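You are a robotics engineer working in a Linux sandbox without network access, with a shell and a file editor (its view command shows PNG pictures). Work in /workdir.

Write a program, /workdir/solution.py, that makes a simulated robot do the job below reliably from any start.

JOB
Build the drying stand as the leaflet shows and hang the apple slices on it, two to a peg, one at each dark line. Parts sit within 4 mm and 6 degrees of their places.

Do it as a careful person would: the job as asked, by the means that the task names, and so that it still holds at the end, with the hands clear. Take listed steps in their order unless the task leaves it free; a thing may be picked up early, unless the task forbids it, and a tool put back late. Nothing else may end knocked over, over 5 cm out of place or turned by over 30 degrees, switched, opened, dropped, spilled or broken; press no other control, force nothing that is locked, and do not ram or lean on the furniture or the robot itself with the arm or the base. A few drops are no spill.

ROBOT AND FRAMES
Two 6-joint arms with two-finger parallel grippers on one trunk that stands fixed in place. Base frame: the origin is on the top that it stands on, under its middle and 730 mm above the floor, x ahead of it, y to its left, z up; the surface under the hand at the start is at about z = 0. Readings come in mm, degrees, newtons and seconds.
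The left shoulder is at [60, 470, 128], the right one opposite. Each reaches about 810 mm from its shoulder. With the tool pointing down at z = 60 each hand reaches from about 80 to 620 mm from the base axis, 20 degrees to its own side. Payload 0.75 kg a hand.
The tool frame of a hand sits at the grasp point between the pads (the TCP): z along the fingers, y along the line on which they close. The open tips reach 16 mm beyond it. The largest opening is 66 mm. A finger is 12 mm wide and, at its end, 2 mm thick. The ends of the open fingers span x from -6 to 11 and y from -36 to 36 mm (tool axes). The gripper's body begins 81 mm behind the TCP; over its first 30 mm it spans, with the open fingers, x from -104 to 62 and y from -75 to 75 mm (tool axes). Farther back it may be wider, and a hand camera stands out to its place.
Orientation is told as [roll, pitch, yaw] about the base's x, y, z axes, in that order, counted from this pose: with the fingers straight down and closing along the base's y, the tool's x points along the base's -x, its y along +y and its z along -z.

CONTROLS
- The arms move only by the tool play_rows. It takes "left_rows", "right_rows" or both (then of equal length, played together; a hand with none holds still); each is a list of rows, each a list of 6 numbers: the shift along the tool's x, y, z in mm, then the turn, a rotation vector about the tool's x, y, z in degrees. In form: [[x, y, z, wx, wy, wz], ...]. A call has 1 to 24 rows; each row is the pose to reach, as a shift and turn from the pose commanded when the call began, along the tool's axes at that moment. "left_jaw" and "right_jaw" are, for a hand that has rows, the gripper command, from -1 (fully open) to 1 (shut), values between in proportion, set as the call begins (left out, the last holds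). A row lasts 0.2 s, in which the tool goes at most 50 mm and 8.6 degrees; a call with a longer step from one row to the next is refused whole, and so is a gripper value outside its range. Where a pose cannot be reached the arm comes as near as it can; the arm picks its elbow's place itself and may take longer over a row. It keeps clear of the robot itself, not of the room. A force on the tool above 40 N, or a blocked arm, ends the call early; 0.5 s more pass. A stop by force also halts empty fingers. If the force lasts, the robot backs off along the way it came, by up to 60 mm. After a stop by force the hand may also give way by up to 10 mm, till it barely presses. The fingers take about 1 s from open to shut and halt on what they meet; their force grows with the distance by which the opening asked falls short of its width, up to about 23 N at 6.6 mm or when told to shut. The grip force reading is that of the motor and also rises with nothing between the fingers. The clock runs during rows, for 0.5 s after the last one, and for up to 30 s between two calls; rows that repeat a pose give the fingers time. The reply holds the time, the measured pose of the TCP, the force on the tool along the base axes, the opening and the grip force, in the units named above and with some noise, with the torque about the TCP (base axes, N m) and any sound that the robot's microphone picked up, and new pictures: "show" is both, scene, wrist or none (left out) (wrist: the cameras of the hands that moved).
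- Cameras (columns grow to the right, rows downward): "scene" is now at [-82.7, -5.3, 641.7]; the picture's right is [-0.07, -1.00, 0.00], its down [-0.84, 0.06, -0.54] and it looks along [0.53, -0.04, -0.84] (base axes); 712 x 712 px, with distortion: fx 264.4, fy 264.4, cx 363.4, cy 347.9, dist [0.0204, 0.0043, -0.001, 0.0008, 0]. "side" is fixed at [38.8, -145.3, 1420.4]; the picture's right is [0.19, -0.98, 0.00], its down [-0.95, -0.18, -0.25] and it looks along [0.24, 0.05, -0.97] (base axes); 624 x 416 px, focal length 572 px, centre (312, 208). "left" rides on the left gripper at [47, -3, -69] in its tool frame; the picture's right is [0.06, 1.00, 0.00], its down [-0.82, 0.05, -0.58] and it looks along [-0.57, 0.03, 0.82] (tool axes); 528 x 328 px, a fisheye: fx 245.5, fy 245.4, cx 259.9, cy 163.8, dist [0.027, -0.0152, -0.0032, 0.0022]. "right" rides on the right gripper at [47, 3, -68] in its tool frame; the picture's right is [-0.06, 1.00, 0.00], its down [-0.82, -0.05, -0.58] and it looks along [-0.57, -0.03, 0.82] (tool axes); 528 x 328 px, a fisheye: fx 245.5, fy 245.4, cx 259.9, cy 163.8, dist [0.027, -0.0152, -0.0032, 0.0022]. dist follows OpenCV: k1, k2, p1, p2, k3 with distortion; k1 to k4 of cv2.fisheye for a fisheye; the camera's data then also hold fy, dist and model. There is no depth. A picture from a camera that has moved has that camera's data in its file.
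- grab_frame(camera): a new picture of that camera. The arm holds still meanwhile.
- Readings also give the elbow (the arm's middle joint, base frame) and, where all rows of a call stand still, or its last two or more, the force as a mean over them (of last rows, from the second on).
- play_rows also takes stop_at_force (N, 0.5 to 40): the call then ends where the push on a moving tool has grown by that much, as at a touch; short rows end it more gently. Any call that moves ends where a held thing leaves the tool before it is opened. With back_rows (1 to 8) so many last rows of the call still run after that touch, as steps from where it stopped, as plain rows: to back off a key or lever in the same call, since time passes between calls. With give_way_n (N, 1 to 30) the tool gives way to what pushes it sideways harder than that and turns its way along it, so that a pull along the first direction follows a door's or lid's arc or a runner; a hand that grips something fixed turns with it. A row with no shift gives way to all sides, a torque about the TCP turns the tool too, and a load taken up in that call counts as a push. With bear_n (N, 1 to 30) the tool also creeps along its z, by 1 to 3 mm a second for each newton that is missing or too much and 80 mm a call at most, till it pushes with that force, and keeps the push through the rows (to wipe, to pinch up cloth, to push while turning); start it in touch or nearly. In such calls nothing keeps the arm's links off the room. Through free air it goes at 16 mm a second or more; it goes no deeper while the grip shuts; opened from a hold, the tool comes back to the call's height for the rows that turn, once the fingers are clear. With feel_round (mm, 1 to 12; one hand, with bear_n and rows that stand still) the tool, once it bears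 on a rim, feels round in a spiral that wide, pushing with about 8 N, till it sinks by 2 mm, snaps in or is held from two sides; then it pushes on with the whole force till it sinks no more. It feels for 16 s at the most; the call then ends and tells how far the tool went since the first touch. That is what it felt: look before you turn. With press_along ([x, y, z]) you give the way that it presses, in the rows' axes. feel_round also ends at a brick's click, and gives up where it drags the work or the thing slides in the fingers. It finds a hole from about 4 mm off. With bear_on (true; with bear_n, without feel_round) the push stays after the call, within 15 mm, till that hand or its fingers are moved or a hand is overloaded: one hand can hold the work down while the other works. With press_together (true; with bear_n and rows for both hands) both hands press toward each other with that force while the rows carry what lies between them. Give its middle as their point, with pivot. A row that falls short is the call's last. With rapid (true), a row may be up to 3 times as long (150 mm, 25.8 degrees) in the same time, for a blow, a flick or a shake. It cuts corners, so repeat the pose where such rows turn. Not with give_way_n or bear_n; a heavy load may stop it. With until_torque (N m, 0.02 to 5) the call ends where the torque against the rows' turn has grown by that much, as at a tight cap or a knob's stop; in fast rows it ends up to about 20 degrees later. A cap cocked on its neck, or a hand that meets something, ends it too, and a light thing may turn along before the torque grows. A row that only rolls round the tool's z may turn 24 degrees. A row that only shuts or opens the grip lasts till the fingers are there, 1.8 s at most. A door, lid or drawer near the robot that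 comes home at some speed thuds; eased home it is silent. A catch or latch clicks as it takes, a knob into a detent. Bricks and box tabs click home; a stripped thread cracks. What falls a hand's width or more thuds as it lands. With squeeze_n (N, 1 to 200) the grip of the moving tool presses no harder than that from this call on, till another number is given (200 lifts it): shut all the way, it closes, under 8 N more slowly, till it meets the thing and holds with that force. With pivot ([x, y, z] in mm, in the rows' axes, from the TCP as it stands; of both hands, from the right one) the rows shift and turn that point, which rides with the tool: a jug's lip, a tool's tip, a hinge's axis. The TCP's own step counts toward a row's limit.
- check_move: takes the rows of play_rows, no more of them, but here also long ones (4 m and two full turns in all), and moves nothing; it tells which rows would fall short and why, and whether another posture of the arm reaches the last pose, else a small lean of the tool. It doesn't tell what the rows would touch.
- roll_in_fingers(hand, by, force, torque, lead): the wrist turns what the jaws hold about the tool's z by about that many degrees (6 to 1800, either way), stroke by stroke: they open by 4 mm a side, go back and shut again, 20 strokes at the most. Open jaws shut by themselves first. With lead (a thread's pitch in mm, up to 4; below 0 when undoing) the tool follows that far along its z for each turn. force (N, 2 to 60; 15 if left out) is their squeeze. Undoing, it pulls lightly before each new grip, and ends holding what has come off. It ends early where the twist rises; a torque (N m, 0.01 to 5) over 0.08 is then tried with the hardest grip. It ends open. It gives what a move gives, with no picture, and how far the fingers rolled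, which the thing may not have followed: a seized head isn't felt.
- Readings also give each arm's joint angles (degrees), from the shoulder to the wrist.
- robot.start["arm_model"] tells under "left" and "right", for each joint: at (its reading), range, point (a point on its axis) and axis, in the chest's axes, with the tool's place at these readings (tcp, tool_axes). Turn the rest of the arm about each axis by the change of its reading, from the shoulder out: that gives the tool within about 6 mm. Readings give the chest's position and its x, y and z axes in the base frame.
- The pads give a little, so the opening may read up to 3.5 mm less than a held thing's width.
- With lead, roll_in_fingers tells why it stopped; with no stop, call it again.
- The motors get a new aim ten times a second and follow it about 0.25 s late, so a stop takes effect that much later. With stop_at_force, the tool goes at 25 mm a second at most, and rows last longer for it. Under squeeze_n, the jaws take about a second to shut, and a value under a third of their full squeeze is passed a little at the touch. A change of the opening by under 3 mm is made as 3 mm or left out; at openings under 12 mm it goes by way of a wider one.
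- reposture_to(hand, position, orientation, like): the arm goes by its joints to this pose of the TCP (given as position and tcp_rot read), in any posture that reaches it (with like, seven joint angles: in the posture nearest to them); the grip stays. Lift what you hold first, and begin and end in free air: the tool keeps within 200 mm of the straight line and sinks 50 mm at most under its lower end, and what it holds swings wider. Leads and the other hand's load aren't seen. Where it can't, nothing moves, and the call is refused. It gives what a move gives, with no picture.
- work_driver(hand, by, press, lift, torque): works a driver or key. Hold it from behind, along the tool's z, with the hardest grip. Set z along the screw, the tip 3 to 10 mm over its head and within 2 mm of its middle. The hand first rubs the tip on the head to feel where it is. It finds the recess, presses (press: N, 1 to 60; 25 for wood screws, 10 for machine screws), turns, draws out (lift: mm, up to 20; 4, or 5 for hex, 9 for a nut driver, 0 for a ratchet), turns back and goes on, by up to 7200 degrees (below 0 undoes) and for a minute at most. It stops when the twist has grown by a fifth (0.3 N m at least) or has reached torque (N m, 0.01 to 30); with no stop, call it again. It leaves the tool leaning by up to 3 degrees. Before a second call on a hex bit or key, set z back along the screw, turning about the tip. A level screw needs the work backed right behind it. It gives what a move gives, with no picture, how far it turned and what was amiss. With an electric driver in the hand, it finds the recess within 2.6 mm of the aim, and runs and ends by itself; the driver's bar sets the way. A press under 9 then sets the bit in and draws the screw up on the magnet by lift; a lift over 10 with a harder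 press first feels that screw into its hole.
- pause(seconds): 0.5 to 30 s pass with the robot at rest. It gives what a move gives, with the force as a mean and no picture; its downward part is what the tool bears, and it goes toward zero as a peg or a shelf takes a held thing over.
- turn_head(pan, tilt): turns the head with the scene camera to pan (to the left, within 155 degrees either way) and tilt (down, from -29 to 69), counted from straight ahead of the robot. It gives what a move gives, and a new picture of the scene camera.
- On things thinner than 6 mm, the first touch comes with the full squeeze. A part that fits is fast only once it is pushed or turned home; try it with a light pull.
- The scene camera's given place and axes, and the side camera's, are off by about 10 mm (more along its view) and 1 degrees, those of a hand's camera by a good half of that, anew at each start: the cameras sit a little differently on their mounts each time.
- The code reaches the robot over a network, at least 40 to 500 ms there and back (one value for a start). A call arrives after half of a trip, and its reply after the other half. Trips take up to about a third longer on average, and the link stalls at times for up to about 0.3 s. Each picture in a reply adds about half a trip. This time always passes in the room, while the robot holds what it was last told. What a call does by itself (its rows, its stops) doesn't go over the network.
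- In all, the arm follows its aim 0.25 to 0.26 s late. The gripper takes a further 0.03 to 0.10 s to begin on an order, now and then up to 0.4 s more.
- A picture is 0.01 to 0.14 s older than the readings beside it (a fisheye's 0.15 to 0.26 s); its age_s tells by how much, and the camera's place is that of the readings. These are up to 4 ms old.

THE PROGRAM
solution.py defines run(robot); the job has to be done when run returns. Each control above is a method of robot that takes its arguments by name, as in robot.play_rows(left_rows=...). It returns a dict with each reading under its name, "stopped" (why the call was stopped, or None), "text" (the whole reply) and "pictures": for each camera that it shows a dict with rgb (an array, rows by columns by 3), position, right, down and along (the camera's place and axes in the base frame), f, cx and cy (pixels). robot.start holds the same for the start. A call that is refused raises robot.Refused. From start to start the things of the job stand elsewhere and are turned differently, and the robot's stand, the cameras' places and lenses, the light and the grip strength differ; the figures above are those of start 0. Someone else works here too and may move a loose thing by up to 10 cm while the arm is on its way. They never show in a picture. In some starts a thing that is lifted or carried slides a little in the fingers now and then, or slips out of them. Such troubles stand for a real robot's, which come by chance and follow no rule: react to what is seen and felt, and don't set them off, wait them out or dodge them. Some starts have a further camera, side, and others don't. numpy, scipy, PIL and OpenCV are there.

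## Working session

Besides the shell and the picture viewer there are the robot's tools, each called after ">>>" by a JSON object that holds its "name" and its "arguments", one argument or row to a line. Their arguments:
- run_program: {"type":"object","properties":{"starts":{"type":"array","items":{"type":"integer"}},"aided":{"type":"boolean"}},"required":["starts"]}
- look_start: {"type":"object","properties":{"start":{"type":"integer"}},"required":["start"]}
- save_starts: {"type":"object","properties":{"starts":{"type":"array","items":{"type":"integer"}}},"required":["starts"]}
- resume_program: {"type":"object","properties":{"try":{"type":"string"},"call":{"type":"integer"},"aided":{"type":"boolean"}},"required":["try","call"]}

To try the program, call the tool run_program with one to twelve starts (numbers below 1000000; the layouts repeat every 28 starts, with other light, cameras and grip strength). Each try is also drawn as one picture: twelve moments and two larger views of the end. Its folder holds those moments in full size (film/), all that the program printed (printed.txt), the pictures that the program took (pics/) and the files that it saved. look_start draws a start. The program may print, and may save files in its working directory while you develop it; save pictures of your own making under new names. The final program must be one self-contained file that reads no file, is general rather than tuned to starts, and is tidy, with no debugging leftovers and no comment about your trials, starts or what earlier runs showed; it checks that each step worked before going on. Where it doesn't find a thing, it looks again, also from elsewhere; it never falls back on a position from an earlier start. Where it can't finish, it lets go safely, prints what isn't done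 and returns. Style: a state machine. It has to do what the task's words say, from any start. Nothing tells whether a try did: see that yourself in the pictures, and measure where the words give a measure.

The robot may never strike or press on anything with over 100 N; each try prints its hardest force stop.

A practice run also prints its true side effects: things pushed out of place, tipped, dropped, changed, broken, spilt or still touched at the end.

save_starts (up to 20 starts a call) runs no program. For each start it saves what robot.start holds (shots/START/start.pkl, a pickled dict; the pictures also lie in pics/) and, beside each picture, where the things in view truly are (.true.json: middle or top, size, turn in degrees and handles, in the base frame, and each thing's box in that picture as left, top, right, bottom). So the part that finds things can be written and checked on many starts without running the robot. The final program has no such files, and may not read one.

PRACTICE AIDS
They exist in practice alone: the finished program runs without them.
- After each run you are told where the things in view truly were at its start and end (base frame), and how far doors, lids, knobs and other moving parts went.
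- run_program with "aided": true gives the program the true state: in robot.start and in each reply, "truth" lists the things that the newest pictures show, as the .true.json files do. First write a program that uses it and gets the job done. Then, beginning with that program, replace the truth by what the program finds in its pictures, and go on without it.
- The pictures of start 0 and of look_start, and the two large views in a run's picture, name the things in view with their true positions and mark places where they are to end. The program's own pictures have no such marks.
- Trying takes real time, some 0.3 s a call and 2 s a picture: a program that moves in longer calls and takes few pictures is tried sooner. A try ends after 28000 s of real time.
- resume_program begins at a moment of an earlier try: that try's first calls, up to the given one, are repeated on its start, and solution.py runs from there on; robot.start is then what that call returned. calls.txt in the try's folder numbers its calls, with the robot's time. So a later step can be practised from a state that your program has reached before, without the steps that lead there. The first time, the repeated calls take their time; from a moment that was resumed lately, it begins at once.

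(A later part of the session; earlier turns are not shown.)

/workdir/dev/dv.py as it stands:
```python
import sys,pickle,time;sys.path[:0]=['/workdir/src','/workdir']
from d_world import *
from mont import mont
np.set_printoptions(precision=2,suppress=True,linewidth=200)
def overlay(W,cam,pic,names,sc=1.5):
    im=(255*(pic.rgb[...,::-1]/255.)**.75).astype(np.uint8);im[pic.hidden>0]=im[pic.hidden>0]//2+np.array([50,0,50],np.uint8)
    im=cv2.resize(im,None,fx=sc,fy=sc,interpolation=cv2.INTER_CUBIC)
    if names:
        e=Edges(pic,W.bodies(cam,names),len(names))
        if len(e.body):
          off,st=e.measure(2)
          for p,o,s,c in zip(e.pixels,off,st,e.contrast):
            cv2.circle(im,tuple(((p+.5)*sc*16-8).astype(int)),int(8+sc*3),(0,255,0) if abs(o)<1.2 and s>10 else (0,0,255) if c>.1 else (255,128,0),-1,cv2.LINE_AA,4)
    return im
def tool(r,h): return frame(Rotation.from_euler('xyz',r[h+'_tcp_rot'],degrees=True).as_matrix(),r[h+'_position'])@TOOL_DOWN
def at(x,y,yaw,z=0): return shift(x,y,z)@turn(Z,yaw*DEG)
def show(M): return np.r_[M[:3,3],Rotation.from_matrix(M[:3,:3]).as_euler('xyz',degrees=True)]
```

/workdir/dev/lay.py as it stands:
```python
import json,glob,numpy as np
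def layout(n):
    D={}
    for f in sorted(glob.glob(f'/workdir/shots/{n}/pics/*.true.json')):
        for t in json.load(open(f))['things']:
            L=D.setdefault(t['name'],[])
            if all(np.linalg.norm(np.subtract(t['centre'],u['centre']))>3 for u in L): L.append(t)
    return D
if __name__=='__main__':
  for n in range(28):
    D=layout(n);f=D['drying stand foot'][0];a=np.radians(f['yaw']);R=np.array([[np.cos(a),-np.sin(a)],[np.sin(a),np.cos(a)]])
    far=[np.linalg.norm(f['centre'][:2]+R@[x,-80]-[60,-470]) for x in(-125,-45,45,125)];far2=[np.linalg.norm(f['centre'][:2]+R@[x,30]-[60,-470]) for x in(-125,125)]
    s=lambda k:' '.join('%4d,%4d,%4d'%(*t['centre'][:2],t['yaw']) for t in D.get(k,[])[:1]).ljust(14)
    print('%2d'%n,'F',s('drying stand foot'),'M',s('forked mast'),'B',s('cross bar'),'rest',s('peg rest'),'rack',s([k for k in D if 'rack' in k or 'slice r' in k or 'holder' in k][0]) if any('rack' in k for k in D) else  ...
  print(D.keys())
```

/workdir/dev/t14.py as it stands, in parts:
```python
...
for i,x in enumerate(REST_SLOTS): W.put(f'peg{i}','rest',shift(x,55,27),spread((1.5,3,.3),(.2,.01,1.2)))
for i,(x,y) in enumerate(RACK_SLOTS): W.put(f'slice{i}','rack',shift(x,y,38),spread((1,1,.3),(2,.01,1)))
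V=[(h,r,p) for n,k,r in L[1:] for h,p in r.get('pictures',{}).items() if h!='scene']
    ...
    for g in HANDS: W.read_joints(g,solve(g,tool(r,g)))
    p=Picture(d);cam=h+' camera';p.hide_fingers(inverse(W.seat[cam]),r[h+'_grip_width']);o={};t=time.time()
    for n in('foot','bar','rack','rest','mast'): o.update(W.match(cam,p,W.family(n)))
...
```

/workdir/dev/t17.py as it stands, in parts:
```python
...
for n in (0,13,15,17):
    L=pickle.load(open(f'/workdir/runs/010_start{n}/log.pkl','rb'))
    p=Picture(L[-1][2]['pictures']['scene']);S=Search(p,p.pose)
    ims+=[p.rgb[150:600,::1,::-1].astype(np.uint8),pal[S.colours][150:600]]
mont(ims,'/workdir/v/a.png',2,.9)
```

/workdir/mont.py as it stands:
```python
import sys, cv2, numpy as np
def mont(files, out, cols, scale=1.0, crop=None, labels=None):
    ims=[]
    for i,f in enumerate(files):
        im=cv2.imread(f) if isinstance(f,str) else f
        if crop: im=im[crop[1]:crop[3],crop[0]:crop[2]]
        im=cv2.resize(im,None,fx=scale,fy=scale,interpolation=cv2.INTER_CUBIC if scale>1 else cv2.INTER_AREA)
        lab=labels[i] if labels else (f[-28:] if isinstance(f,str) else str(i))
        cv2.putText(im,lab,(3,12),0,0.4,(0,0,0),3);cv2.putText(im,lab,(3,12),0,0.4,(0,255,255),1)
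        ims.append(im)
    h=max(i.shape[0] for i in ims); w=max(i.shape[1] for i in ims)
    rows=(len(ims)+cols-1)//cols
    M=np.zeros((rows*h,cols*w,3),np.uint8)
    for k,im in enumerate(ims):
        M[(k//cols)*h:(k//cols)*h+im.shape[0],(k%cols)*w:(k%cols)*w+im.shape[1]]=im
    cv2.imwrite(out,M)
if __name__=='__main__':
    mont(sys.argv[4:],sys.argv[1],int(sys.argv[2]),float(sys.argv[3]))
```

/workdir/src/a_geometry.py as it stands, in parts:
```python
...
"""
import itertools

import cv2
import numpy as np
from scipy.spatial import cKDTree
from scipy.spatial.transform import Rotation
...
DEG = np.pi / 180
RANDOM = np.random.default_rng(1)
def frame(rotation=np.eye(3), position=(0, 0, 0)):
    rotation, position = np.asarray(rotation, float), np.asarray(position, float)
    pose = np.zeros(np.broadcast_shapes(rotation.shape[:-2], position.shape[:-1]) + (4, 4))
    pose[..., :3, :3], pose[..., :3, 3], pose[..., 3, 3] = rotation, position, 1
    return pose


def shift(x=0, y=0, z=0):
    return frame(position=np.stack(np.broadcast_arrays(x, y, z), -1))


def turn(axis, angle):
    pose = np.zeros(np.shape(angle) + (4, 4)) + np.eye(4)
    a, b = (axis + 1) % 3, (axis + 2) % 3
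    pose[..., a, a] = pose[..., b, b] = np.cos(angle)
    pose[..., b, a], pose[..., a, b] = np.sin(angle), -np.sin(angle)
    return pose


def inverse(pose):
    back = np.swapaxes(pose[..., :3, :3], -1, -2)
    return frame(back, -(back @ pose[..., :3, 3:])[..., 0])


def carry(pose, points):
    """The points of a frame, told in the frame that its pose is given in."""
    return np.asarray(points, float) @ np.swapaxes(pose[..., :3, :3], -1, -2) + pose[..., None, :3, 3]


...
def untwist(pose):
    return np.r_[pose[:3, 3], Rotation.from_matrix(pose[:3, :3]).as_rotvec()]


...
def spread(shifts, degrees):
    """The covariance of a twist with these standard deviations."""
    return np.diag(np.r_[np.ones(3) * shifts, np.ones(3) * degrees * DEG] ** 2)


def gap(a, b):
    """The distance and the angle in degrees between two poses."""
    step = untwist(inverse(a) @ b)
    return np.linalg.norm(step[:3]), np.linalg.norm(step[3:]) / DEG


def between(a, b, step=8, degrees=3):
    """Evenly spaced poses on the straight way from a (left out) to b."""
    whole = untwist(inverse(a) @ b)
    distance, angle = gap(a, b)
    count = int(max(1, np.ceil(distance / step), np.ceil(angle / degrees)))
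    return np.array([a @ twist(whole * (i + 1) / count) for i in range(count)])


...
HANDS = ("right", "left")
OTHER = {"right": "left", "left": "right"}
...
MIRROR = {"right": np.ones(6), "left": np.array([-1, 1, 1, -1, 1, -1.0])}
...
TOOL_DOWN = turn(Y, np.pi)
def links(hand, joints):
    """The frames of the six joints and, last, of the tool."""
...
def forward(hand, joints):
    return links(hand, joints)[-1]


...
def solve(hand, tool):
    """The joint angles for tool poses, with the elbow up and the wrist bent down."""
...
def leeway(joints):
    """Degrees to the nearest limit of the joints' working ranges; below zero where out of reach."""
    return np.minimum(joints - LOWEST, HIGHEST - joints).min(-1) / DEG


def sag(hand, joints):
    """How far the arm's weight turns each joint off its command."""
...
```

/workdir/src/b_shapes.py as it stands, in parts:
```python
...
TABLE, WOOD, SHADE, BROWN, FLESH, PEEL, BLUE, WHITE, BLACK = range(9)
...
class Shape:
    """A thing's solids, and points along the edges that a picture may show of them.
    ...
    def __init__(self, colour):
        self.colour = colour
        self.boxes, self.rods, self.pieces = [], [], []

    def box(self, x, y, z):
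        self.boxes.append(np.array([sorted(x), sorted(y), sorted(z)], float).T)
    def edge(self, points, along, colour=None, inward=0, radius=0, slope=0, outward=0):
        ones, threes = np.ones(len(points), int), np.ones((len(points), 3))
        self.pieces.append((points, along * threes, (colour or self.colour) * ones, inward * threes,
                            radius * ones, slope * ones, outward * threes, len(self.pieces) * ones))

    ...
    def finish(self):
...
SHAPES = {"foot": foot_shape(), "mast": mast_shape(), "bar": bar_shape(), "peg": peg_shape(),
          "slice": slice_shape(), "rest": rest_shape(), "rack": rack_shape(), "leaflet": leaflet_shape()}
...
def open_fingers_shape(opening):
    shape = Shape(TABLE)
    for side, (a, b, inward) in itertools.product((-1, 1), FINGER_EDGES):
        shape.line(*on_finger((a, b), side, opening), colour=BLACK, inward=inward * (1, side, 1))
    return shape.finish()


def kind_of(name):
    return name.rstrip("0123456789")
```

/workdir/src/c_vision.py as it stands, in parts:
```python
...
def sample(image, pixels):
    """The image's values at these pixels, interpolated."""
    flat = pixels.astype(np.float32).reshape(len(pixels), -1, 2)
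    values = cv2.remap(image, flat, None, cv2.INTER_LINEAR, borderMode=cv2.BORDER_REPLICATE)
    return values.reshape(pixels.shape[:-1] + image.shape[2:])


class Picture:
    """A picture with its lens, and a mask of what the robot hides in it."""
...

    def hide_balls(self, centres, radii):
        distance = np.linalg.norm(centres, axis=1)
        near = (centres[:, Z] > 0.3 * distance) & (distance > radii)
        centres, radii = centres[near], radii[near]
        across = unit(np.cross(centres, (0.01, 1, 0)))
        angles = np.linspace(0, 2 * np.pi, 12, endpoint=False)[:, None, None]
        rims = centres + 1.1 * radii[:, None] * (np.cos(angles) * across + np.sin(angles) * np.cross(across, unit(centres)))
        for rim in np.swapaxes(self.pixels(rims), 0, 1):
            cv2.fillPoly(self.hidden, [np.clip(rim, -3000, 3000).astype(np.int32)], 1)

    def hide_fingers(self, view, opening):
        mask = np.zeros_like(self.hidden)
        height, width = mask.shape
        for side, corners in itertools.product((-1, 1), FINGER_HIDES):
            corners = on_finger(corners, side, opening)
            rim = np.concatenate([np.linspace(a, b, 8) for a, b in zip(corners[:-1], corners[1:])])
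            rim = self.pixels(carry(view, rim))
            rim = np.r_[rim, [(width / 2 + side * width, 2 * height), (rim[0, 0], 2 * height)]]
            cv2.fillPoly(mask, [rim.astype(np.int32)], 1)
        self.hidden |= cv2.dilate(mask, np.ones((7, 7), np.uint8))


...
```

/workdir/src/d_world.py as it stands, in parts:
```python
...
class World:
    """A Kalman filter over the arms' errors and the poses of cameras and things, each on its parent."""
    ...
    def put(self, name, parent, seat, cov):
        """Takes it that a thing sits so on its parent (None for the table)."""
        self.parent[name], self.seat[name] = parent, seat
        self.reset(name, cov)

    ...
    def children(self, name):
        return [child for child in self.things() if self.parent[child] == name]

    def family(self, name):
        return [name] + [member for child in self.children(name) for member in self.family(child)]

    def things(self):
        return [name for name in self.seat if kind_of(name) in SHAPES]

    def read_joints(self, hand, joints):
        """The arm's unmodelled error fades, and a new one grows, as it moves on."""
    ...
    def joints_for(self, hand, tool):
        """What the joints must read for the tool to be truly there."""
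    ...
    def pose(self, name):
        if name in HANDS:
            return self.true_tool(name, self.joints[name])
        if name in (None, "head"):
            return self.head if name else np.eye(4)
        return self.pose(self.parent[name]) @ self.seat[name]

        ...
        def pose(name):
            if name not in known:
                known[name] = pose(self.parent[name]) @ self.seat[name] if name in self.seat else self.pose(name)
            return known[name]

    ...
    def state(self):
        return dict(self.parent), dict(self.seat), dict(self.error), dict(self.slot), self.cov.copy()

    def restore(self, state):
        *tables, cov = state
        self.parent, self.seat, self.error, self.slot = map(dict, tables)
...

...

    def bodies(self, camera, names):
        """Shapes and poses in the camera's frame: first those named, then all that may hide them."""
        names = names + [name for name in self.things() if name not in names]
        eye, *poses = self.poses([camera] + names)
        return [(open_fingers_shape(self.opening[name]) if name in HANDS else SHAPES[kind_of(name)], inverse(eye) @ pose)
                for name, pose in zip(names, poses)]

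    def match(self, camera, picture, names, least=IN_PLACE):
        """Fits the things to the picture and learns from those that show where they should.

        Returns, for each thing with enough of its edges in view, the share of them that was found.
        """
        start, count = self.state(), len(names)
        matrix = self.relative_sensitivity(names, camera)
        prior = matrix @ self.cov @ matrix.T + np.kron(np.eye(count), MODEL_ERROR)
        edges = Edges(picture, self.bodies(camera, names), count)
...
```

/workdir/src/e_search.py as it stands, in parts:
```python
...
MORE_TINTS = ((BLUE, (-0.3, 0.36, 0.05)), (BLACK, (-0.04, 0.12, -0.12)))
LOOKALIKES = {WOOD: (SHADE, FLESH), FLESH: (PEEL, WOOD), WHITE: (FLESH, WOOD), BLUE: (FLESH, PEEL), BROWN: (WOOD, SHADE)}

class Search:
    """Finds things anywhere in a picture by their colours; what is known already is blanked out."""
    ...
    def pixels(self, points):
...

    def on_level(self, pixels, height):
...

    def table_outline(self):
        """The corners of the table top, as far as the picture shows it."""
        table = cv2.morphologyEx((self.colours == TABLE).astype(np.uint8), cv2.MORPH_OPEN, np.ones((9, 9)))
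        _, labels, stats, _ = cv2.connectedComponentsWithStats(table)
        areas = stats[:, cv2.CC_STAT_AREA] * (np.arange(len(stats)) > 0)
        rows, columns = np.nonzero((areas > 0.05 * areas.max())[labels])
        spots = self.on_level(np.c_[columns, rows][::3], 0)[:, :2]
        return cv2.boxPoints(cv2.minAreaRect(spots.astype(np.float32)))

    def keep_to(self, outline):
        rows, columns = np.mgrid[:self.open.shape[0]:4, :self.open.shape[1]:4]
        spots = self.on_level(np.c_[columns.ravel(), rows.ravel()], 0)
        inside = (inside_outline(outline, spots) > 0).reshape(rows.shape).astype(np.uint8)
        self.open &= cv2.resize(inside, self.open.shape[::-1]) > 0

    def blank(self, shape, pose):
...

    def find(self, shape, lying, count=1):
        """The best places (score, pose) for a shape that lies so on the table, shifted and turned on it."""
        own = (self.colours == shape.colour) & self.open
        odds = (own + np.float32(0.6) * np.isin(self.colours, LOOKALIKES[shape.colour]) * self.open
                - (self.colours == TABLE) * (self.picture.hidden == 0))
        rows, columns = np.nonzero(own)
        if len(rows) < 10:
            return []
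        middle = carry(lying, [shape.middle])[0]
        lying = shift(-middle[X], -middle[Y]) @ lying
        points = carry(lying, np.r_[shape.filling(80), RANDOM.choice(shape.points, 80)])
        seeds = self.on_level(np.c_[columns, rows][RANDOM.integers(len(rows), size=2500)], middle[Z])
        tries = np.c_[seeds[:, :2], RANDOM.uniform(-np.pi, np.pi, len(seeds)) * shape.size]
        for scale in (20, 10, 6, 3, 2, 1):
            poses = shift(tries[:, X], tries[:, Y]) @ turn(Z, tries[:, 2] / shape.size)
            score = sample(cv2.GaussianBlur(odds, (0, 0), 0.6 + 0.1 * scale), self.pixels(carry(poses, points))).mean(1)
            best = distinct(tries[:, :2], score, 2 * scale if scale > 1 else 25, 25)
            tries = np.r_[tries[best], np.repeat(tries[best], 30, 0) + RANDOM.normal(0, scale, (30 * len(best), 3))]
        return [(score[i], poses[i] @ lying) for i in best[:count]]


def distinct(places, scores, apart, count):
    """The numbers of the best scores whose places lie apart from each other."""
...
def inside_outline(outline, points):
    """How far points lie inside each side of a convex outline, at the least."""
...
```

```bash
cd /workdir; python - <<'E'
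s=open('src/e_search.py').read()
old=s[s.index('        seeds = self.on_level('):s.index('        return [(score[i], poses[i] @ lying)')]
new='''        yaws, shown = RANDOM.uniform(-np.pi, np.pi, 5000), RANDOM.choice(points, 5000)
        seeds = self.on_level(RANDOM.choice(np.c_[columns, rows], 5000), shown[:, Z])
        tries = np.c_[(seeds - carry(turn(Z, yaws), shown[:, None])[:, 0])[:, :2], yaws * shape.size]
        for scale in (25, 15, 10, 6, 3, 2, 1):
            poses = shift(tries[:, X], tries[:, Y]) @ turn(Z, tries[:, 2] / shape.size)
            score = sample(cv2.GaussianBlur(odds, (0, 0), 0.6 + 0.1 * scale), self.pixels(carry(poses, points))).mean(1)
            best = distinct(tries[:, :2], score, 1.5 * scale if scale > 1 else 25, 25)
            tries = np.r_[tries[best], np.repeat(tries[best], 30, 0) + RANDOM.normal(0, scale, (30 * len(best), 3))]
'''
s=s.replace(old,new)
open('src/e_search.py','w').write(s)
s=open('src/d_world.py').read()
s+='''
    def choose(self, camera, picture, name, parent, seats, cov):
        """Tries a thing, with all that it bears, on each of these seats and keeps the best fit."""
        start, best = self.state(), (-1, None, {})
        for seat in seats:
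            self.restore(start)
            self.put(name, parent, seat, cov)
            support = self.match(camera, picture, self.family(name), 0.3)
            best = max(best, (sum(support.values()), self.state(), support), key=lambda entry: entry[0])
        self.restore(best[1])
        return best[2]
'''
open('src/d_world.py','w').write(s)
E
cat > dev/t16.py <<'E'
from dv import *
from e_search import *
from lay import layout
ims=[]
NM={'foot':'drying stand foot','mast':'forked mast','bar':'cross bar','rest':'peg rest','rack':'slice rack'}
for n in (0,1,2,3,7,9,13,15,16,17,18,19):
    L=pickle.load(open(f'/workdir/runs/010_start{n}/log.pkl','rb'))
    p=Picture(L[-1][2]['pictures']['scene']);t=time.time()
    W=World();W.head=p.pose;W.put('scene','head',np.eye(4),spread((7,7,12),.8))
    S=Search(p,p.pose);o=S.table_outline();S.keep_to(o);D=layout(n);out=[]
    for k,yaws in(('foot',(0,180)),('leaflet',()),('rack',(0,90)),('rest',(0,180)),('bar',(0,)),('mast',range(0,180,30))):
        s,M=S.find(SHAPES[k],shift(z=-SHAPES[k].bounds[0,2]),3)[0]
        C=spread((20,20,.1),(.05,.05,12 if k=='mast' else 3));W.put(k,None,M,C);sup={}
        if k=='rest':
            for i,x in enumerate(REST_SLOTS): W.put(f'peg{i}','rest',shift(x,55,27.4),spread((1.5,3,.3),(.2,.01,1.2)))
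        if k=='rack':
            for i,(x,y) in enumerate(RACK_SLOTS): W.put(f'slice{i}','rack',shift(x,y,38),spread((1,1,.3),(2,.01,1)))
        if yaws: sup=W.choose('scene',p,k,None,[M@turn(Z,a*DEG) for a in yaws],C)
        M=W.pose(k)
        for m in W.family(k): S.blank(SHAPES[kind_of(m)],W.pose(m))
        S.eye=W.pose('scene')
        e=''
        if NM.get(k) in D:
            tr=D[NM[k]][0];m=360 if k in('foot','rest') else 180;e='(%.0f %.0f %.0f)'%(*(M[:2,3]-tr['centre'][:2]),(show(M)[5]-tr['yaw']+m/2)%m-m/2)
        out.append('%s %.2f %.2f %s'%(k[:4],s,np.mean(list(sup.values())) if sup else 0,e if k!='leaflet' else show(M)[[0,1,5]].round()))
    print(n,'%.1fs'%(time.time()-t),*out)
    im=overlay(W,'scene',p,W.things(),1.5);ims.append(im[260:700,200:850])
mont(ims,'/workdir/v/a.png',3,.9)
E
cd dev; python t16.py
```

```text
0 1.9s foot 0.98 1.00 (-1 -1 -1) leaf 0.54 0.00 [633. 230.  89.] rack 0.61 0.78  rest 0.84 0.86 (1 -2 -0) bar 0.89 0.96 (-2 -2 -1) mast 0.87 0.97 (6 -1 0)
1 1.9s foot 0.96 1.00 (5 -5 1) leaf 0.48 0.00 [710. 196.  90.] rack 0.64 0.74  rest 0.81 0.79 (4 -7 0) bar 0.89 0.83 (5 -8 0) mast 0.73 0.99 (4 -8 -1)
2 1.8s foot 0.97 1.00 (-5 -4 -1) leaf 0.59 0.00 [553. 242. -99.] rack 0.61 0.72  rest 0.84 0.94 (-6 -2 -0) bar 0.82 0.82 (-7 -4 -0) mast 0.75 0.99 (-5 -2 1)
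3 2.0s foot 0.96 0.78 (-8 -0 0) leaf 0.59 0.00 [591. 248.  89.] rack 0.64 0.93  rest 0.86 0.82 (-13 1 0) bar 0.92 0.93 (-11 -1 0) mast 0.87 0.90 (-10 1 1)
7 1.9s foot 0.94 0.99 (-3 -11 -0) leaf 0.55 0.00 [637. 190.  85.] rack 0.64 0.81  rest 0.84 0.94 (1 -11 -1) bar 0.86 0.88 (-1 -11 -1) mast 0.87 0.98 (2 -10 1)
9 1.8s foot 0.99 1.00 (12 6 0) leaf 0.48 0.00 [662. 207.  51.] rack 0.59 0.69  rest 0.51 0.71 (14 2 -179) bar 0.92 0.86 (11 1 1) mast 0.81 0.98 (10 -0 4)
13 2.0s foot 0.96 1.00 (-8 -4 -1) leaf 0.62 0.00 [617.  66. -90.] rack 0.54 0.94 (-8 -2 -0) rest 0.84 0.90  bar 0.86 0.90 (-7 -1 -0) mast 0.75 0.95 (-6 -2 0)
15 1.8s foot 0.99 0.99 (-1 4 0) leaf 0.56 0.00 [694. 190.  86.] rack 0.67 0.94  rest 0.87 0.86 (-2 13 0) bar 0.87 0.89 (-3 9 -0) mast 0.76 0.99 (-3 7 -1)
16 1.9s foot 0.97 1.00 (-5 13 -0) leaf 0.51 0.00 [498. 398.  82.] rack 0.67 0.90  rest 0.89 0.94  bar 0.88 0.89 (-7 10 0) mast 0.87 0.97 (-6 11 0)
17 1.9s foot 0.99 0.99 (7 8 -0) leaf 0.64 0.00 [608. 126. -98.] rack 0.63 0.82  rest 0.85 0.84  bar 0.86 0.91 (5 5 -0) mast 0.55 0.93 (4 6 1)
18 1.8s foot 0.95 0.99 (-1 10 -1) leaf 0.54 0.00 [721.  91. -96.] rack 0.65 0.86  rest 0.88 0.87 (-8 9 0) bar 0.88 0.96 (-8 8 0) mast 0.81 0.95 (-7 7 -1)
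19 1.8s foot 0.94 1.00 (-8 4 -0) leaf 0.47 0.00 [649. 230.  85.] rack 0.61 0.74  rest 0.82 0.85 (-10 3 -0) bar 0.86 0.88 (-10 1 -0) mast 0.84 0.97 (-8 2 -2)
```

```bash
cd /workdir; python - <<'E'
s=open('src/e_search.py').read()
old=s[s.index('    def table_outline(self):'):s.index('    def keep_to(')]
new='''    def patch(self, colour, least):
        """Where the larger patches of a colour would lie on the table."""
        mask = cv2.morphologyEx(((self.colours == colour) & self.open).astype(np.uint8), cv2.MORPH_OPEN, np.ones((7, 7)))
        _, labels, stats, _ = cv2.connectedComponentsWithStats(mask)
        areas = stats[:, cv2.CC_STAT_AREA] * (np.arange(len(stats)) > 0)
        rows, columns = np.nonzero((areas > max(200, least * areas.max()))[labels])
        return self.on_level(np.c_[columns, rows], 0)[:, :2].astype(np.float32)

    def table_outline(self):
        """The corners of the table top, as far as the picture shows it."""
        return cv2.boxPoints(cv2.minAreaRect(self.patch(TABLE, 0.05)))

    def leaflet(self):
        """The leaflet's pose, from the long edge of its white face that is nearest to the camera."""
        spots = self.patch(WHITE, 0.3)
        if not len(spots):
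            return None
        corners = cv2.approxPolyDP(cv2.convexHull(spots), 8, True)[:, 0]
        a, b = max(zip(corners, np.roll(corners, -1, 0)), key=lambda ends: ends[0][Y] - ends[1][Y])
        return shift(*(a + b) / 2) @ turn(Z, np.arctan2(*(b - a)[::-1])) @ shift(y=SHAPES["leaflet"].bounds[1, Y])

'''
s=s.replace(old,new).replace(", WHITE: (FLESH, WOOD)","")
s=s.replace("inside = (inside_outline(outline, spots) > 0)","inside = (inside_outline(outline, spots) > 15)")
open('src/e_search.py','w').write(s)
s=open('dev/t16.py').read()
s=s.replace("s,M=S.find(SHAPES[k],shift(z=-SHAPES[k].bounds[0,2]),3)[0]","s,M=(0,S.leaflet()) if k=='leaflet' else S.find(SHAPES[k],shift(z=-SHAPES[k].bounds[0,2]),3)[0]")
open('dev/t16.py','w').write(s)
E
cd dev; python t16.py | cut -c1-175
```

```text
0 1.7s foot 0.98 1.00 (-1 -1 -1) leaf 0.00 0.00 [628. 230. -91.] rack 0.62 0.78  rest 0.85 0.86 (1 -2 -0) bar 0.88 0.87 (-2 -2 -1) mast 0.86 0.96 (6 -2 -0)
1 1.7s foot 0.96 1.00 (5 -6 0) leaf 0.00 0.00 [699. 212. -89.] rack 0.62 0.72  rest 0.84 0.79 (5 -7 0) bar 0.90 0.83 (6 -7 0) mast 0.79 0.99 (5 -7 -0)
2 1.7s foot 0.98 0.99 (-4 -4 -1) leaf 0.00 0.00 [539. 240. -95.] rack 0.59 0.72  rest 0.84 0.93 (-6 -2 -0) bar 0.86 0.82 (-8 -4 -0) mast 0.82 0.96 (-5 -3 2)
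3 1.9s foot 0.98 0.78 (-8 -0 0) leaf 0.00 0.00 [574. 238. -91.] rack 0.67 0.91  rest 0.89 0.82 (-13 1 0) bar 0.91 0.92 (-10 -1 0) mast 0.86 0.90 (-11 0 1)
7 1.7s foot 0.95 0.99 (-3 -10 -0) leaf 0.00 0.00 [631. 185. -95.] rack 0.64 0.83  rest 0.85 0.94 (1 -10 -1) bar 0.86 0.92 (-2 -11 -1) mast 0.85 0.95 (2 -10 -0)
9 1.7s foot 0.99 1.00 (12 5 0) leaf 0.00 0.00 [705. 179. -92.] rack 0.61 0.68  rest 0.83 0.82 (13 1 180) bar 0.87 0.86 (11 1 0) mast 0.82 0.97 (10 -0 4)
13 1.8s foot 0.96 1.00 (-8 -3 -1) leaf 0.00 0.00 [613.  64. -89.] rack 0.53 0.93 (-8 -3 -0) rest 0.86 0.90  bar 0.89 0.93 (-6 -2 -0) mast 0.74 0.96 (-6 -2 1)
15 1.7s foot 0.98 0.99 (-1 4 0) leaf 0.00 0.00 [683. 188. -90.] rack 0.65 0.94  rest 0.88 0.87 (-1 12 0) bar 0.87 0.89 (-3 9 -0) mast 0.76 0.94 (-3 7 -1)
16 1.9s foot 0.97 1.00 (-6 13 -0) leaf 0.00 0.00 [485. 398. -97.] rack 0.65 0.90  rest 0.87 0.94  bar 0.88 0.89 (-7 10 0) mast 0.86 0.95 (-6 10 -0)
17 1.8s foot 0.99 0.99 (7 9 -0) leaf 0.00 0.00 [593.  92. -89.] rack 0.61 0.82  rest 0.88 0.84  bar 0.88 0.91 (6 5 -0) mast 0.58 0.92 (7 4 0)
18 1.7s foot 0.97 0.99 (-0 9 -1) leaf 0.00 0.00 [710.  95. -92.] rack 0.62 0.86  rest 0.88 0.85 (-7 9 0) bar 0.89 0.96 (-8 7 0) mast 0.85 0.94 (-6 7 -1)
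19 1.7s foot 0.93 0.99 (-8 4 -0) leaf 0.00 0.00 [635. 189. -95.] rack 0.57 0.74  rest 0.83 0.85 (-12 3 -0) bar 0.87 0.88 (-11 1 -0) mast 0.84 1.00 (-11 3 -0)
```

```bash
cd /workdir; python - <<'E'
s=open('src/b_shapes.py').read()
s=s.replace('''        self.boxes, self.rods, self.pieces = [], [], []
''','''        self.boxes, self.rods, self.pieces = [], [], []
        self.edge(np.zeros((0, 3)), 0)
''')
old=s[s.index('def kind_of(name):'):]
new='''def finger_section(depth):
    """The span in x and in y of a finger, so far behind its tip."""
    return (-5 - 0.3 * depth, 7 + 0.2 * depth), (0.1 * depth, 2 + 0.43 * depth)


@functools.lru_cache(None)
def gripper_shape(opening):
    shape, depths = Shape(BLACK), (0, 6, 14, 24, 36, 52, 72, 90)
    for side, (near, far) in itertools.product((-1, 1), zip(depths, depths[1:])):
        x, y = finger_section(min(far, 72))
        shape.box((x[0], x[1] + 12 * (far == 72)), side * (opening / 2 + np.array([0.1 * near, y[1]])), (16 - near, 16 - far))
    shape.box((-33, 33), (-78, 78), (-104, -72))
    shape.box((-115, 66), (-24, 24), (-145, -92))
    shape.box((33, 66), (-16, 16), (-95, -62))
    shape.box((-40, 40), (-40, 40), (-235, -100))
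    return shape.finish()


def block_shape(*boxes):
    shape = Shape(BLACK)
    for box in boxes:
        shape.box(*box)
    return shape.finish()


UPPER_ARM_SHAPE = block_shape(((-35, 35), (-45, 45), (0, 340)), ((0, 95), (-45, 45), (250, 345)))
FOREARM_SHAPE = block_shape(((-40, 320), (-38, 38), (-38, 38)))
TRUNK_SHAPE = block_shape(((-60, 35), (-40, 40), (0, 200)), ((-130, 10), (-45, 45), (200, 560)),
                          *[((-140, 150), (y - 100, y + 100), (0, 25)) for y in (-470, 470)],
                          *[((-10, 130), (y - 70, y + 70), (0, 170)) for y in (-470, 470)])


'''+old
s=s.replace(old,new)
open('src/b_shapes.py','w').write(s)
s=open('src/a_geometry.py').read()
s=s.replace("import itertools\n","import enum\nimport functools\nimport itertools\n").replace("from scipy.spatial import cKDTree","from scipy.sparse.csgraph import dijkstra\nfrom scipy.spatial import cKDTree")
open('src/a_geometry.py','w').write(s)
s=open('src/c_vision.py').read()
old=s[s.index('    def hide_balls('):s.index('    def hide_fingers(')]
s=s.replace(old,'')
open('src/c_vision.py','w').write(s)
s=open('src/d_world.py').read()
old=s[s.index('    def bodies(self'):s.index('    def match(')]
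new='''    def arm_bodies(self, hand):
        tool = self.pose(hand)
        frames = links(hand, solve(hand, tool))
        return [(gripper_shape(round(self.opening[hand])), tool), (UPPER_ARM_SHAPE, frames[1]), (FOREARM_SHAPE, frames[2])]

    def bodies(self, camera, names):
        """Shapes and poses in the camera's frame: first those named, then all that may hide them."""
        names = names + [name for name in self.things() if name not in names]
        eye, *poses = self.poses([camera] + names)
        bodies = [(open_fingers_shape(self.opening[name]) if name in HANDS else SHAPES[kind_of(name)], pose)
                  for name, pose in zip(names, poses)]
        bodies += [body for hand in self.joints if hand != self.parent[camera] for body in self.arm_bodies(hand)]
        return [(shape, inverse(eye) @ pose) for shape, pose in bodies]

'''
s=s.replace(old,new)
open('src/d_world.py','w').write(s)
E
cat > src/f_plan.py <<'E'
from e_search import *

# ---------------------------------------------------------------- planning moves

ROOMY = 40
TRAVEL_MARGIN = 22
JOINT_LEVERS = np.array([500, 500, 400, 150, 200, 100])
BODY_BALLS = np.array([(x, y, -88, 22) for x in (-15, 15) for y in (-60, -30, 0, 30, 60)]
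                      + [(-5, 0, -120, 38), (0, 0, -160, 46), (0, 0, -200, 48), (-90, 0, -118, 34),
                         (-50, 0, -125, 25), (52, 0, -78, 19), (42, 0, -100, 24)], float)
LINK_BALLS = {1: np.array([(0, 0, z, 50) for z in (150, 220, 290)], float),
              2: np.array([(x, 0, 0, 50) for x in (0, 60, 120, 180, 240)], float)}


def gripper_balls(opening):
    """Balls (x, y, z, radius) that fill the gripper."""
    balls = [(22, 17, -52, 12)]
    for depth in (1.5, 7, 15, 26, 41, 59, 76):
        (x0, x1), y = finger_section(depth)
        radius = np.ptp(y) / 2
        balls += [(x, np.mean(y), 16 - depth, radius) for x in np.linspace(x0 + radius, x1 - radius, 3)]
    balls = np.array(balls) + (0, opening / 2, 0, 0)
    return np.r_[balls, balls * (1, -1, 1, 1), BODY_BALLS]


def load_balls(shape, seat):
    """Balls that cover a held thing."""
    size = np.ptp(shape.bounds, axis=0)
    counts = np.ceil(size / max(size.min(), 12) - 0.3).astype(int)
    cells = (np.array(list(np.ndindex(*counts))) + 0.5) * size / counts + shape.bounds[0]
    return np.c_[carry(seat, cells), np.full(len(cells), 0.7 * (size / counts).max())]


class Space:
    """The free room of one arm, with its fingers opened so far and with what it holds."""

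    def __init__(self, world, hand, opening, ignore=(), other_arm=True):
        self.hand, self.wall = hand, world.wall
        held = world.children(hand)
        self.balls = np.concatenate([gripper_balls(opening)] + [
            load_balls(SHAPES[kind_of(name)], world.seat[name]) for name in held if name not in ignore])
        names = [name for name in world.things() if name not in held and name not in ignore]
        self.bodies = [(SHAPES[kind_of(name)], pose) for name, pose in zip(names, world.poses(names))]
        self.bodies += [(TRUNK_SHAPE, np.eye(4))] + (world.arm_bodies(OTHER[hand]) if other_arm else [])

    def clearance(self, joints):
        """For each posture: the least distance to anything, ROOMY at the most."""
        frames = links(self.hand, joints)
        parts = [(frames[-1], self.balls)] + [(frames[link], balls) for link, balls in LINK_BALLS.items()]
        centres = np.concatenate([carry(pose, balls[:, :3]) for pose, balls in parts], -2)
        radii = np.concatenate([balls[:, 3] for _, balls in parts]) + 0 * centres[..., Z]
        free = np.minimum(np.minimum(centres[..., Z], self.wall - centres[..., X]) - radii, ROOMY)
        for shape, pose in self.bodies:
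            local = carry(inverse(pose), centres)
            near = np.maximum(shape.bounds[0] - local, local - shape.bounds[1]).max(-1) < radii + free
            free[near] = np.minimum(free[near], shape.distance(local[near]) - radii[near])
        return free.min(-1)

    def route(self, start, goal):
        """Postures from start to goal with free straight ways between them; None if there are none."""
        ends = np.array([start, goal])
        slack = np.minimum(self.clearance(ends), TRAVEL_MARGIN) - 2
        tools = forward(self.hand, ends)
        raised = solve(self.hand, np.concatenate([shift(z=np.array([40, 90, 160])) @ tools[:, None],
                                                  tools[:, None] @ shift(z=np.array([-40, -90]))], 1)).reshape(-1, 6)
        for count in (0, 60, 300):
            blend = start + RANDOM.uniform(0, 1, (count, 1)) * (goal - start)
            nodes = np.r_[raised, blend + RANDOM.normal((0, -15, 0, 0, 0, 0), (20, 20, 20, 15, 20, 30), (count, 6)) * DEG]
            nodes = np.r_[ends, nodes[(leeway(nodes) > 0) & (self.clearance(nodes) > TRAVEL_MARGIN)]]
            costs, proved = 30 + np.linalg.norm((nodes[:, None] - nodes) * JOINT_LEVERS, axis=-1), set()
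            for _ in range(150):
                lengths, before = dijkstra(costs, indices=0, return_predecessors=True)
                if np.isinf(lengths[1]):
                    break
                chain = [1]
                while chain[0]:
                    chain.insert(0, before[chain[0]])
                for a, b in set(zip(chain, chain[1:])) - proved:
                    if not self.passable(nodes[a], nodes[b], ends, slack):
                        costs[a, b] = np.inf
                        break
                    proved.add((a, b))
                else:
                    return nodes[chain]
        return None

    def passable(self, a, b, ends, slack):
        """The margin may be smaller only near the ends of the whole route."""
        way = np.linspace(a, b, int(np.linalg.norm((b - a) * JOINT_LEVERS) / 12) + 2)
        from_ends = np.linalg.norm((way[:, None] - ends) * JOINT_LEVERS, axis=-1)
        return (self.clearance(way) >= np.minimum((slack + 0.15 * from_ends).min(1), TRAVEL_MARGIN)).all()
E
cat > src/g_arms.py <<'E'
from f_plan import *

# ---------------------------------------------------------------- moving and looking

FRICTION = np.array([0.3, 0.55, 0.55, 0.25, 0.2, 0.45]) * DEG
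STILL = 0.12 / JOINT_LEVERS
OPEN = 66
CAMERA_MOUNT = spread((3.6, 3.6, 6.5), 0.4)
HEAD_MOUNT = spread((7, 7, 12), 0.8)


class Trouble(Exception):
    """A step did not go as planned."""


def read_tool(reply, hand):
    rotation = Rotation.from_euler("xyz", reply[hand + "_tcp_rot"], degrees=True).as_matrix()
    return frame(rotation, reply[hand + "_position"]) @ TOOL_DOWN


class Drive:
    """Learns how far each soft joint stays off its command: by a bias, and by friction against its way."""

    def __init__(self, hand):
        self.hand, self.command, self.way = hand, None, np.zeros(6)
        self.play = np.c_[np.zeros(6), FRICTION]
        self.cov = np.tile(np.diag([0.3, 0.15]) ** 2 * DEG ** 2, (6, 1, 1))

    def command_for(self, joints, way):
        return joints - sag(self.hand, joints) - self.play[:, 0] + way * self.play[:, 1]

    def learn(self, before, after, moving):
        travel = abs(after - before) + 0.3 * np.linalg.norm(after - before)
        self.cov += np.diag([1, 0.2]) * (0.02 * DEG + 0.4 * DEG * np.sqrt(np.minimum(travel, 0.5)))[:, None, None] ** 2
        rows = np.c_[np.ones(6), -self.way]
        surprise = self.command_for(after, self.way) - self.command
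        lever = np.einsum("jab,jb->ja", self.cov, rows)
        gain = moving[:, None] * lever / ((lever * rows).sum(1) + (0.03 * DEG) ** 2)[:, None]
        self.play += gain * surprise[:, None]
        self.play[:, 1] = np.clip(self.play[:, 1], 0.2 * FRICTION, 3 * FRICTION)
        self.cov -= gain[:, :, None] * lever[:, None]


class Body:
    """The robot's arms, grippers and cameras, in terms of where the tools truly are."""

    def __init__(self, robot, world):
        self.robot, self.world = robot, world
        self.drives = {hand: Drive(hand) for hand in HANDS}
        self.read(robot.start)

    def read(self, reply):
        self.reply = reply
        for hand in HANDS:
            self.world.read_joints(hand, solve(hand, read_tool(reply, hand)))
            self.world.opening[hand] = reply[hand + "_grip_width"]

    def anchor(self, hand, joints):
        """Commands a posture outright, so that the command is known again."""
        drive = self.drives[hand]
        command = drive.command_for(joints, 0)
        tool = forward(hand, command)
        angles = Rotation.from_matrix((tool @ TOOL_DOWN)[:3, :3]).as_euler("xyz", degrees=True)
        self.read(self.robot.reposture_to(hand=hand, position=tool[:3, 3].tolist(), orientation=angles.tolist(),
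                                          like=np.insert(command * MIRROR[hand] / DEG, 2, 0).tolist()))
        drive.command, drive.way = command, np.zeros(6)

    def play(self, hand, commands, **options):
        drive = self.drives[hand]
        for first in range(0, len(commands), 24):
            part = np.array(commands[first:first + 24])
            rows = [untwist(step) / np.repeat([1, DEG], 3) for step in inverse(forward(hand, drive.command)) @ forward(hand, part)]
            self.read(self.robot.play_rows(**{hand + "_rows": np.array(rows).tolist()},
                                           **(options if first + 24 >= len(commands) else {})))
            drive.command = part[-1]
            if self.reply["stopped"] or "out of reach" in self.reply["text"]:
                drive.command = None
                raise Trouble(f"the {hand} arm was stopped: {self.reply['stopped'] or 'out of reach'}")

    def follow(self, hand, postures, speed, free=True, **options):
        """Moves through postures, as the joints should read them, by at most speed mm in a row."""
        drive, before = self.drives[hand], self.world.joints[hand]
        if drive.command is None:
            self.anchor(hand, before)
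            before = self.world.joints[hand]
        commands, moving = [drive.command], np.zeros(6, bool)
        for last, joints in zip([before, *postures], postures):
            if leeway(joints) < -4:
                raise Trouble(f"the {hand} arm can't reach there")
            moving |= abs(joints - last) > STILL
            drive.way = np.where(abs(joints - last) > STILL, np.sign(joints - last), drive.way * moving)
            commands.append(drive.command_for(joints, drive.way))
        self.play(hand, paced(hand, np.array(commands), speed) + [commands[-1]] * 2, **options)
        if free:
            drive.learn(before, self.world.joints[hand], moving)

    def slide(self, hand, tool, speed=12, free=True, **options):
        """Moves the tool straight to a pose."""
        way = between(self.world.pose(hand), tool)
        self.follow(hand, [self.world.joints_for(hand, pose) for pose in way], speed, free, **options)

    def settle(self, hand, tool, within=0.4, point=(0, 0, 0)):
        """Slides to a pose and corrects what the soft joints leave."""
        for _ in range(6):
            distance, angle = gap(self.world.pose(hand) @ shift(*point), tool @ shift(*point))
            if distance < within and angle < within:
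                break
            self.slide(hand, tool)

    def travel(self, hand, tool, ignore=(), **options):
        """Moves the tool to a pose on a way that keeps clear of everything."""
        world = self.world
        space = Space(world, hand, world.opening[hand], ignore)
        route = space.route(solve(hand, world.pose(hand)), solve(hand, tool))
        if route is None:
            raise Trouble(f"the {hand} arm finds no free way")
        way = np.concatenate([np.linspace(a, b, int(abs(b - a).max() / 0.15) + 2)[1:] for a, b in zip(route, route[1:])])
        self.follow(hand, [world.joints_for(hand, pose) for pose in forward(hand, way)],
                    28 if world.children(hand) else 40, **options)

    def hold(self, hand, rows=1, **options):
        """Stands still, with no pull on the joints."""
        self.follow(hand, [self.world.joints[hand]] * rows, 12, False, **options)

    def grip(self, hand, opening, squeeze=200):
        drive = self.drives[hand]
        self.play(hand, [drive.command] * 5, squeeze_n=squeeze, **{hand + "_jaw": 1 - 2 * opening / OPEN})

    def picture(self, camera):
        """A picture from the head, or from a hand that stands still."""
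        if camera == "scene":
            picture = Picture(self.robot.grab_frame(camera=camera)["pictures"][camera])
            self.world.head = picture.pose
            return picture
        hand = self.world.parent[camera]
        if hand not in self.reply["pictures"]:
            self.hold(hand, show="wrist")
        picture = Picture(self.reply["pictures"].pop(hand))
        picture.hide_fingers(inverse(self.world.seat[camera]), self.world.opening[hand])
        return picture


def paced(hand, commands, speed):
    """Rows along a path of commands that start and end gently."""
    tools = forward(hand, commands)
    steps = [max(distance, 6.5 * angle, 1e-6) for distance, angle in map(gap, tools, tools[1:])]
    along = np.r_[0, np.cumsum(np.maximum(steps, abs(np.diff(commands, axis=0)).max(1) * 200))]
    count = int(np.ceil(along[-1] / speed)) + 2 * (along[-1] > 2 * speed)
    strides = np.minimum(np.minimum(np.arange(1, count + 1), np.arange(count, 0, -1)) / 3, 1)
    marks = np.cumsum(strides) / strides.sum() * along[-1]
    return list(np.stack([np.interp(marks, along, column) for column in commands.T], 1))
E
grep -n "text" -m3 runs/008_start12/calls.txt; python - <<'E'
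import pickle,glob
for f in sorted(glob.glob('/workdir/runs/00*/log.pkl')):
    L=pickle.load(open(f,'rb'));seen=set()
    for n,k,r in L:
        if 'out of reach' in r.get('text','') or r.get('stopped'):
            t=r['text'];key=(r['stopped'] or '')[:15]
            if key not in seen: seen.add(key);print(f[-24:],n,repr(r['stopped']),'|',[l for l in t.split('\n') if not l.startswith(('left_','right_','chest','head'))])
print(L[1][2]['text']);print(L[1][2]['right_position'],L[1][2]['right_tcp_rot'],L[1][2].get('pictures'))
E
```

```text
/runs/005_start6/log.pkl play_rows None | ['clock: 6.6', 'left hand out of reach, approached as far as the arm can: row 1 (row 1: the arm is stretched; short by 28.0 mm and 0.0 degrees)', "left joints allow a turn about the tool's z of: [200.0, -140.0]"]
/runs/005_start6/log.pkl play_rows 'stopped in row 8 (left hand): the force on the tool passed its limit at 40 N (the readings are from after the stop); the commanded pose is now the measured one' | ['clock: 58.4', "left joints allow a turn about the tool's z of: [210.0, -140.0]", 'stops so far: 1, the hardest at 40 N', 'stopped in row 8 (left hand): the force on the tool passed its limit at 40 N (the readings are from after the stop); the commanded pose is now the measured one']
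runs/007_start12/log.pkl play_rows None | ['clock: 29.4', "right hand out of reach, approached as far as the arm can: row 5 (row 5: the arm would meet the robot's body; short by 9.0 mm and 0.0 degrees)", "right joints allow a turn about the tool's z of: [0.0, 0.0]"]
clock: 1.6
left_position: [330.2, 124.0, 248.3]
left_tcp_rot: [0.9, 0.9, -0.3]
left_wrist_force: [-0.3, 0.1, 0.2]
left_torque: [0.02, -0.01, 0.02]
left_grip_width: 66.0
left_grasp_force: 0.0
left_joint angles: [51.9, 17.7, 0.0, 62.2, 0.2, 101.3, 51.6]
left_elbow: [151.1, 353.0, 396.1]
right_position: [332.1, -418.5, 255.9]
right_tcp_rot: [-0.3, 1.0, 0.1]
right_wrist_force: [4.4, 2.0, 2.8]
right_torque: [-0.03, -0.12, -0.08]
right_grip_width: 66.0
right_grasp_force: 0.1
right_joint angles: [10.8, -14.7, 0.0, 100.4, -0.1, 95.4, 10.7]
right_elbow: [42.0, -473.0, 432.9]
chest position: [0.0, -0.0, 128.3]
chest axes: [[1.0, -0.0001, 0.0], [0.0001, 1.0, 0.0], [0.0, 0.0, 1.0]]
head pan, tilt: [-17.4, 67.6]
[332.1, -418.5, 255.9] [-0.3, 1.0, 0.1] {}
```

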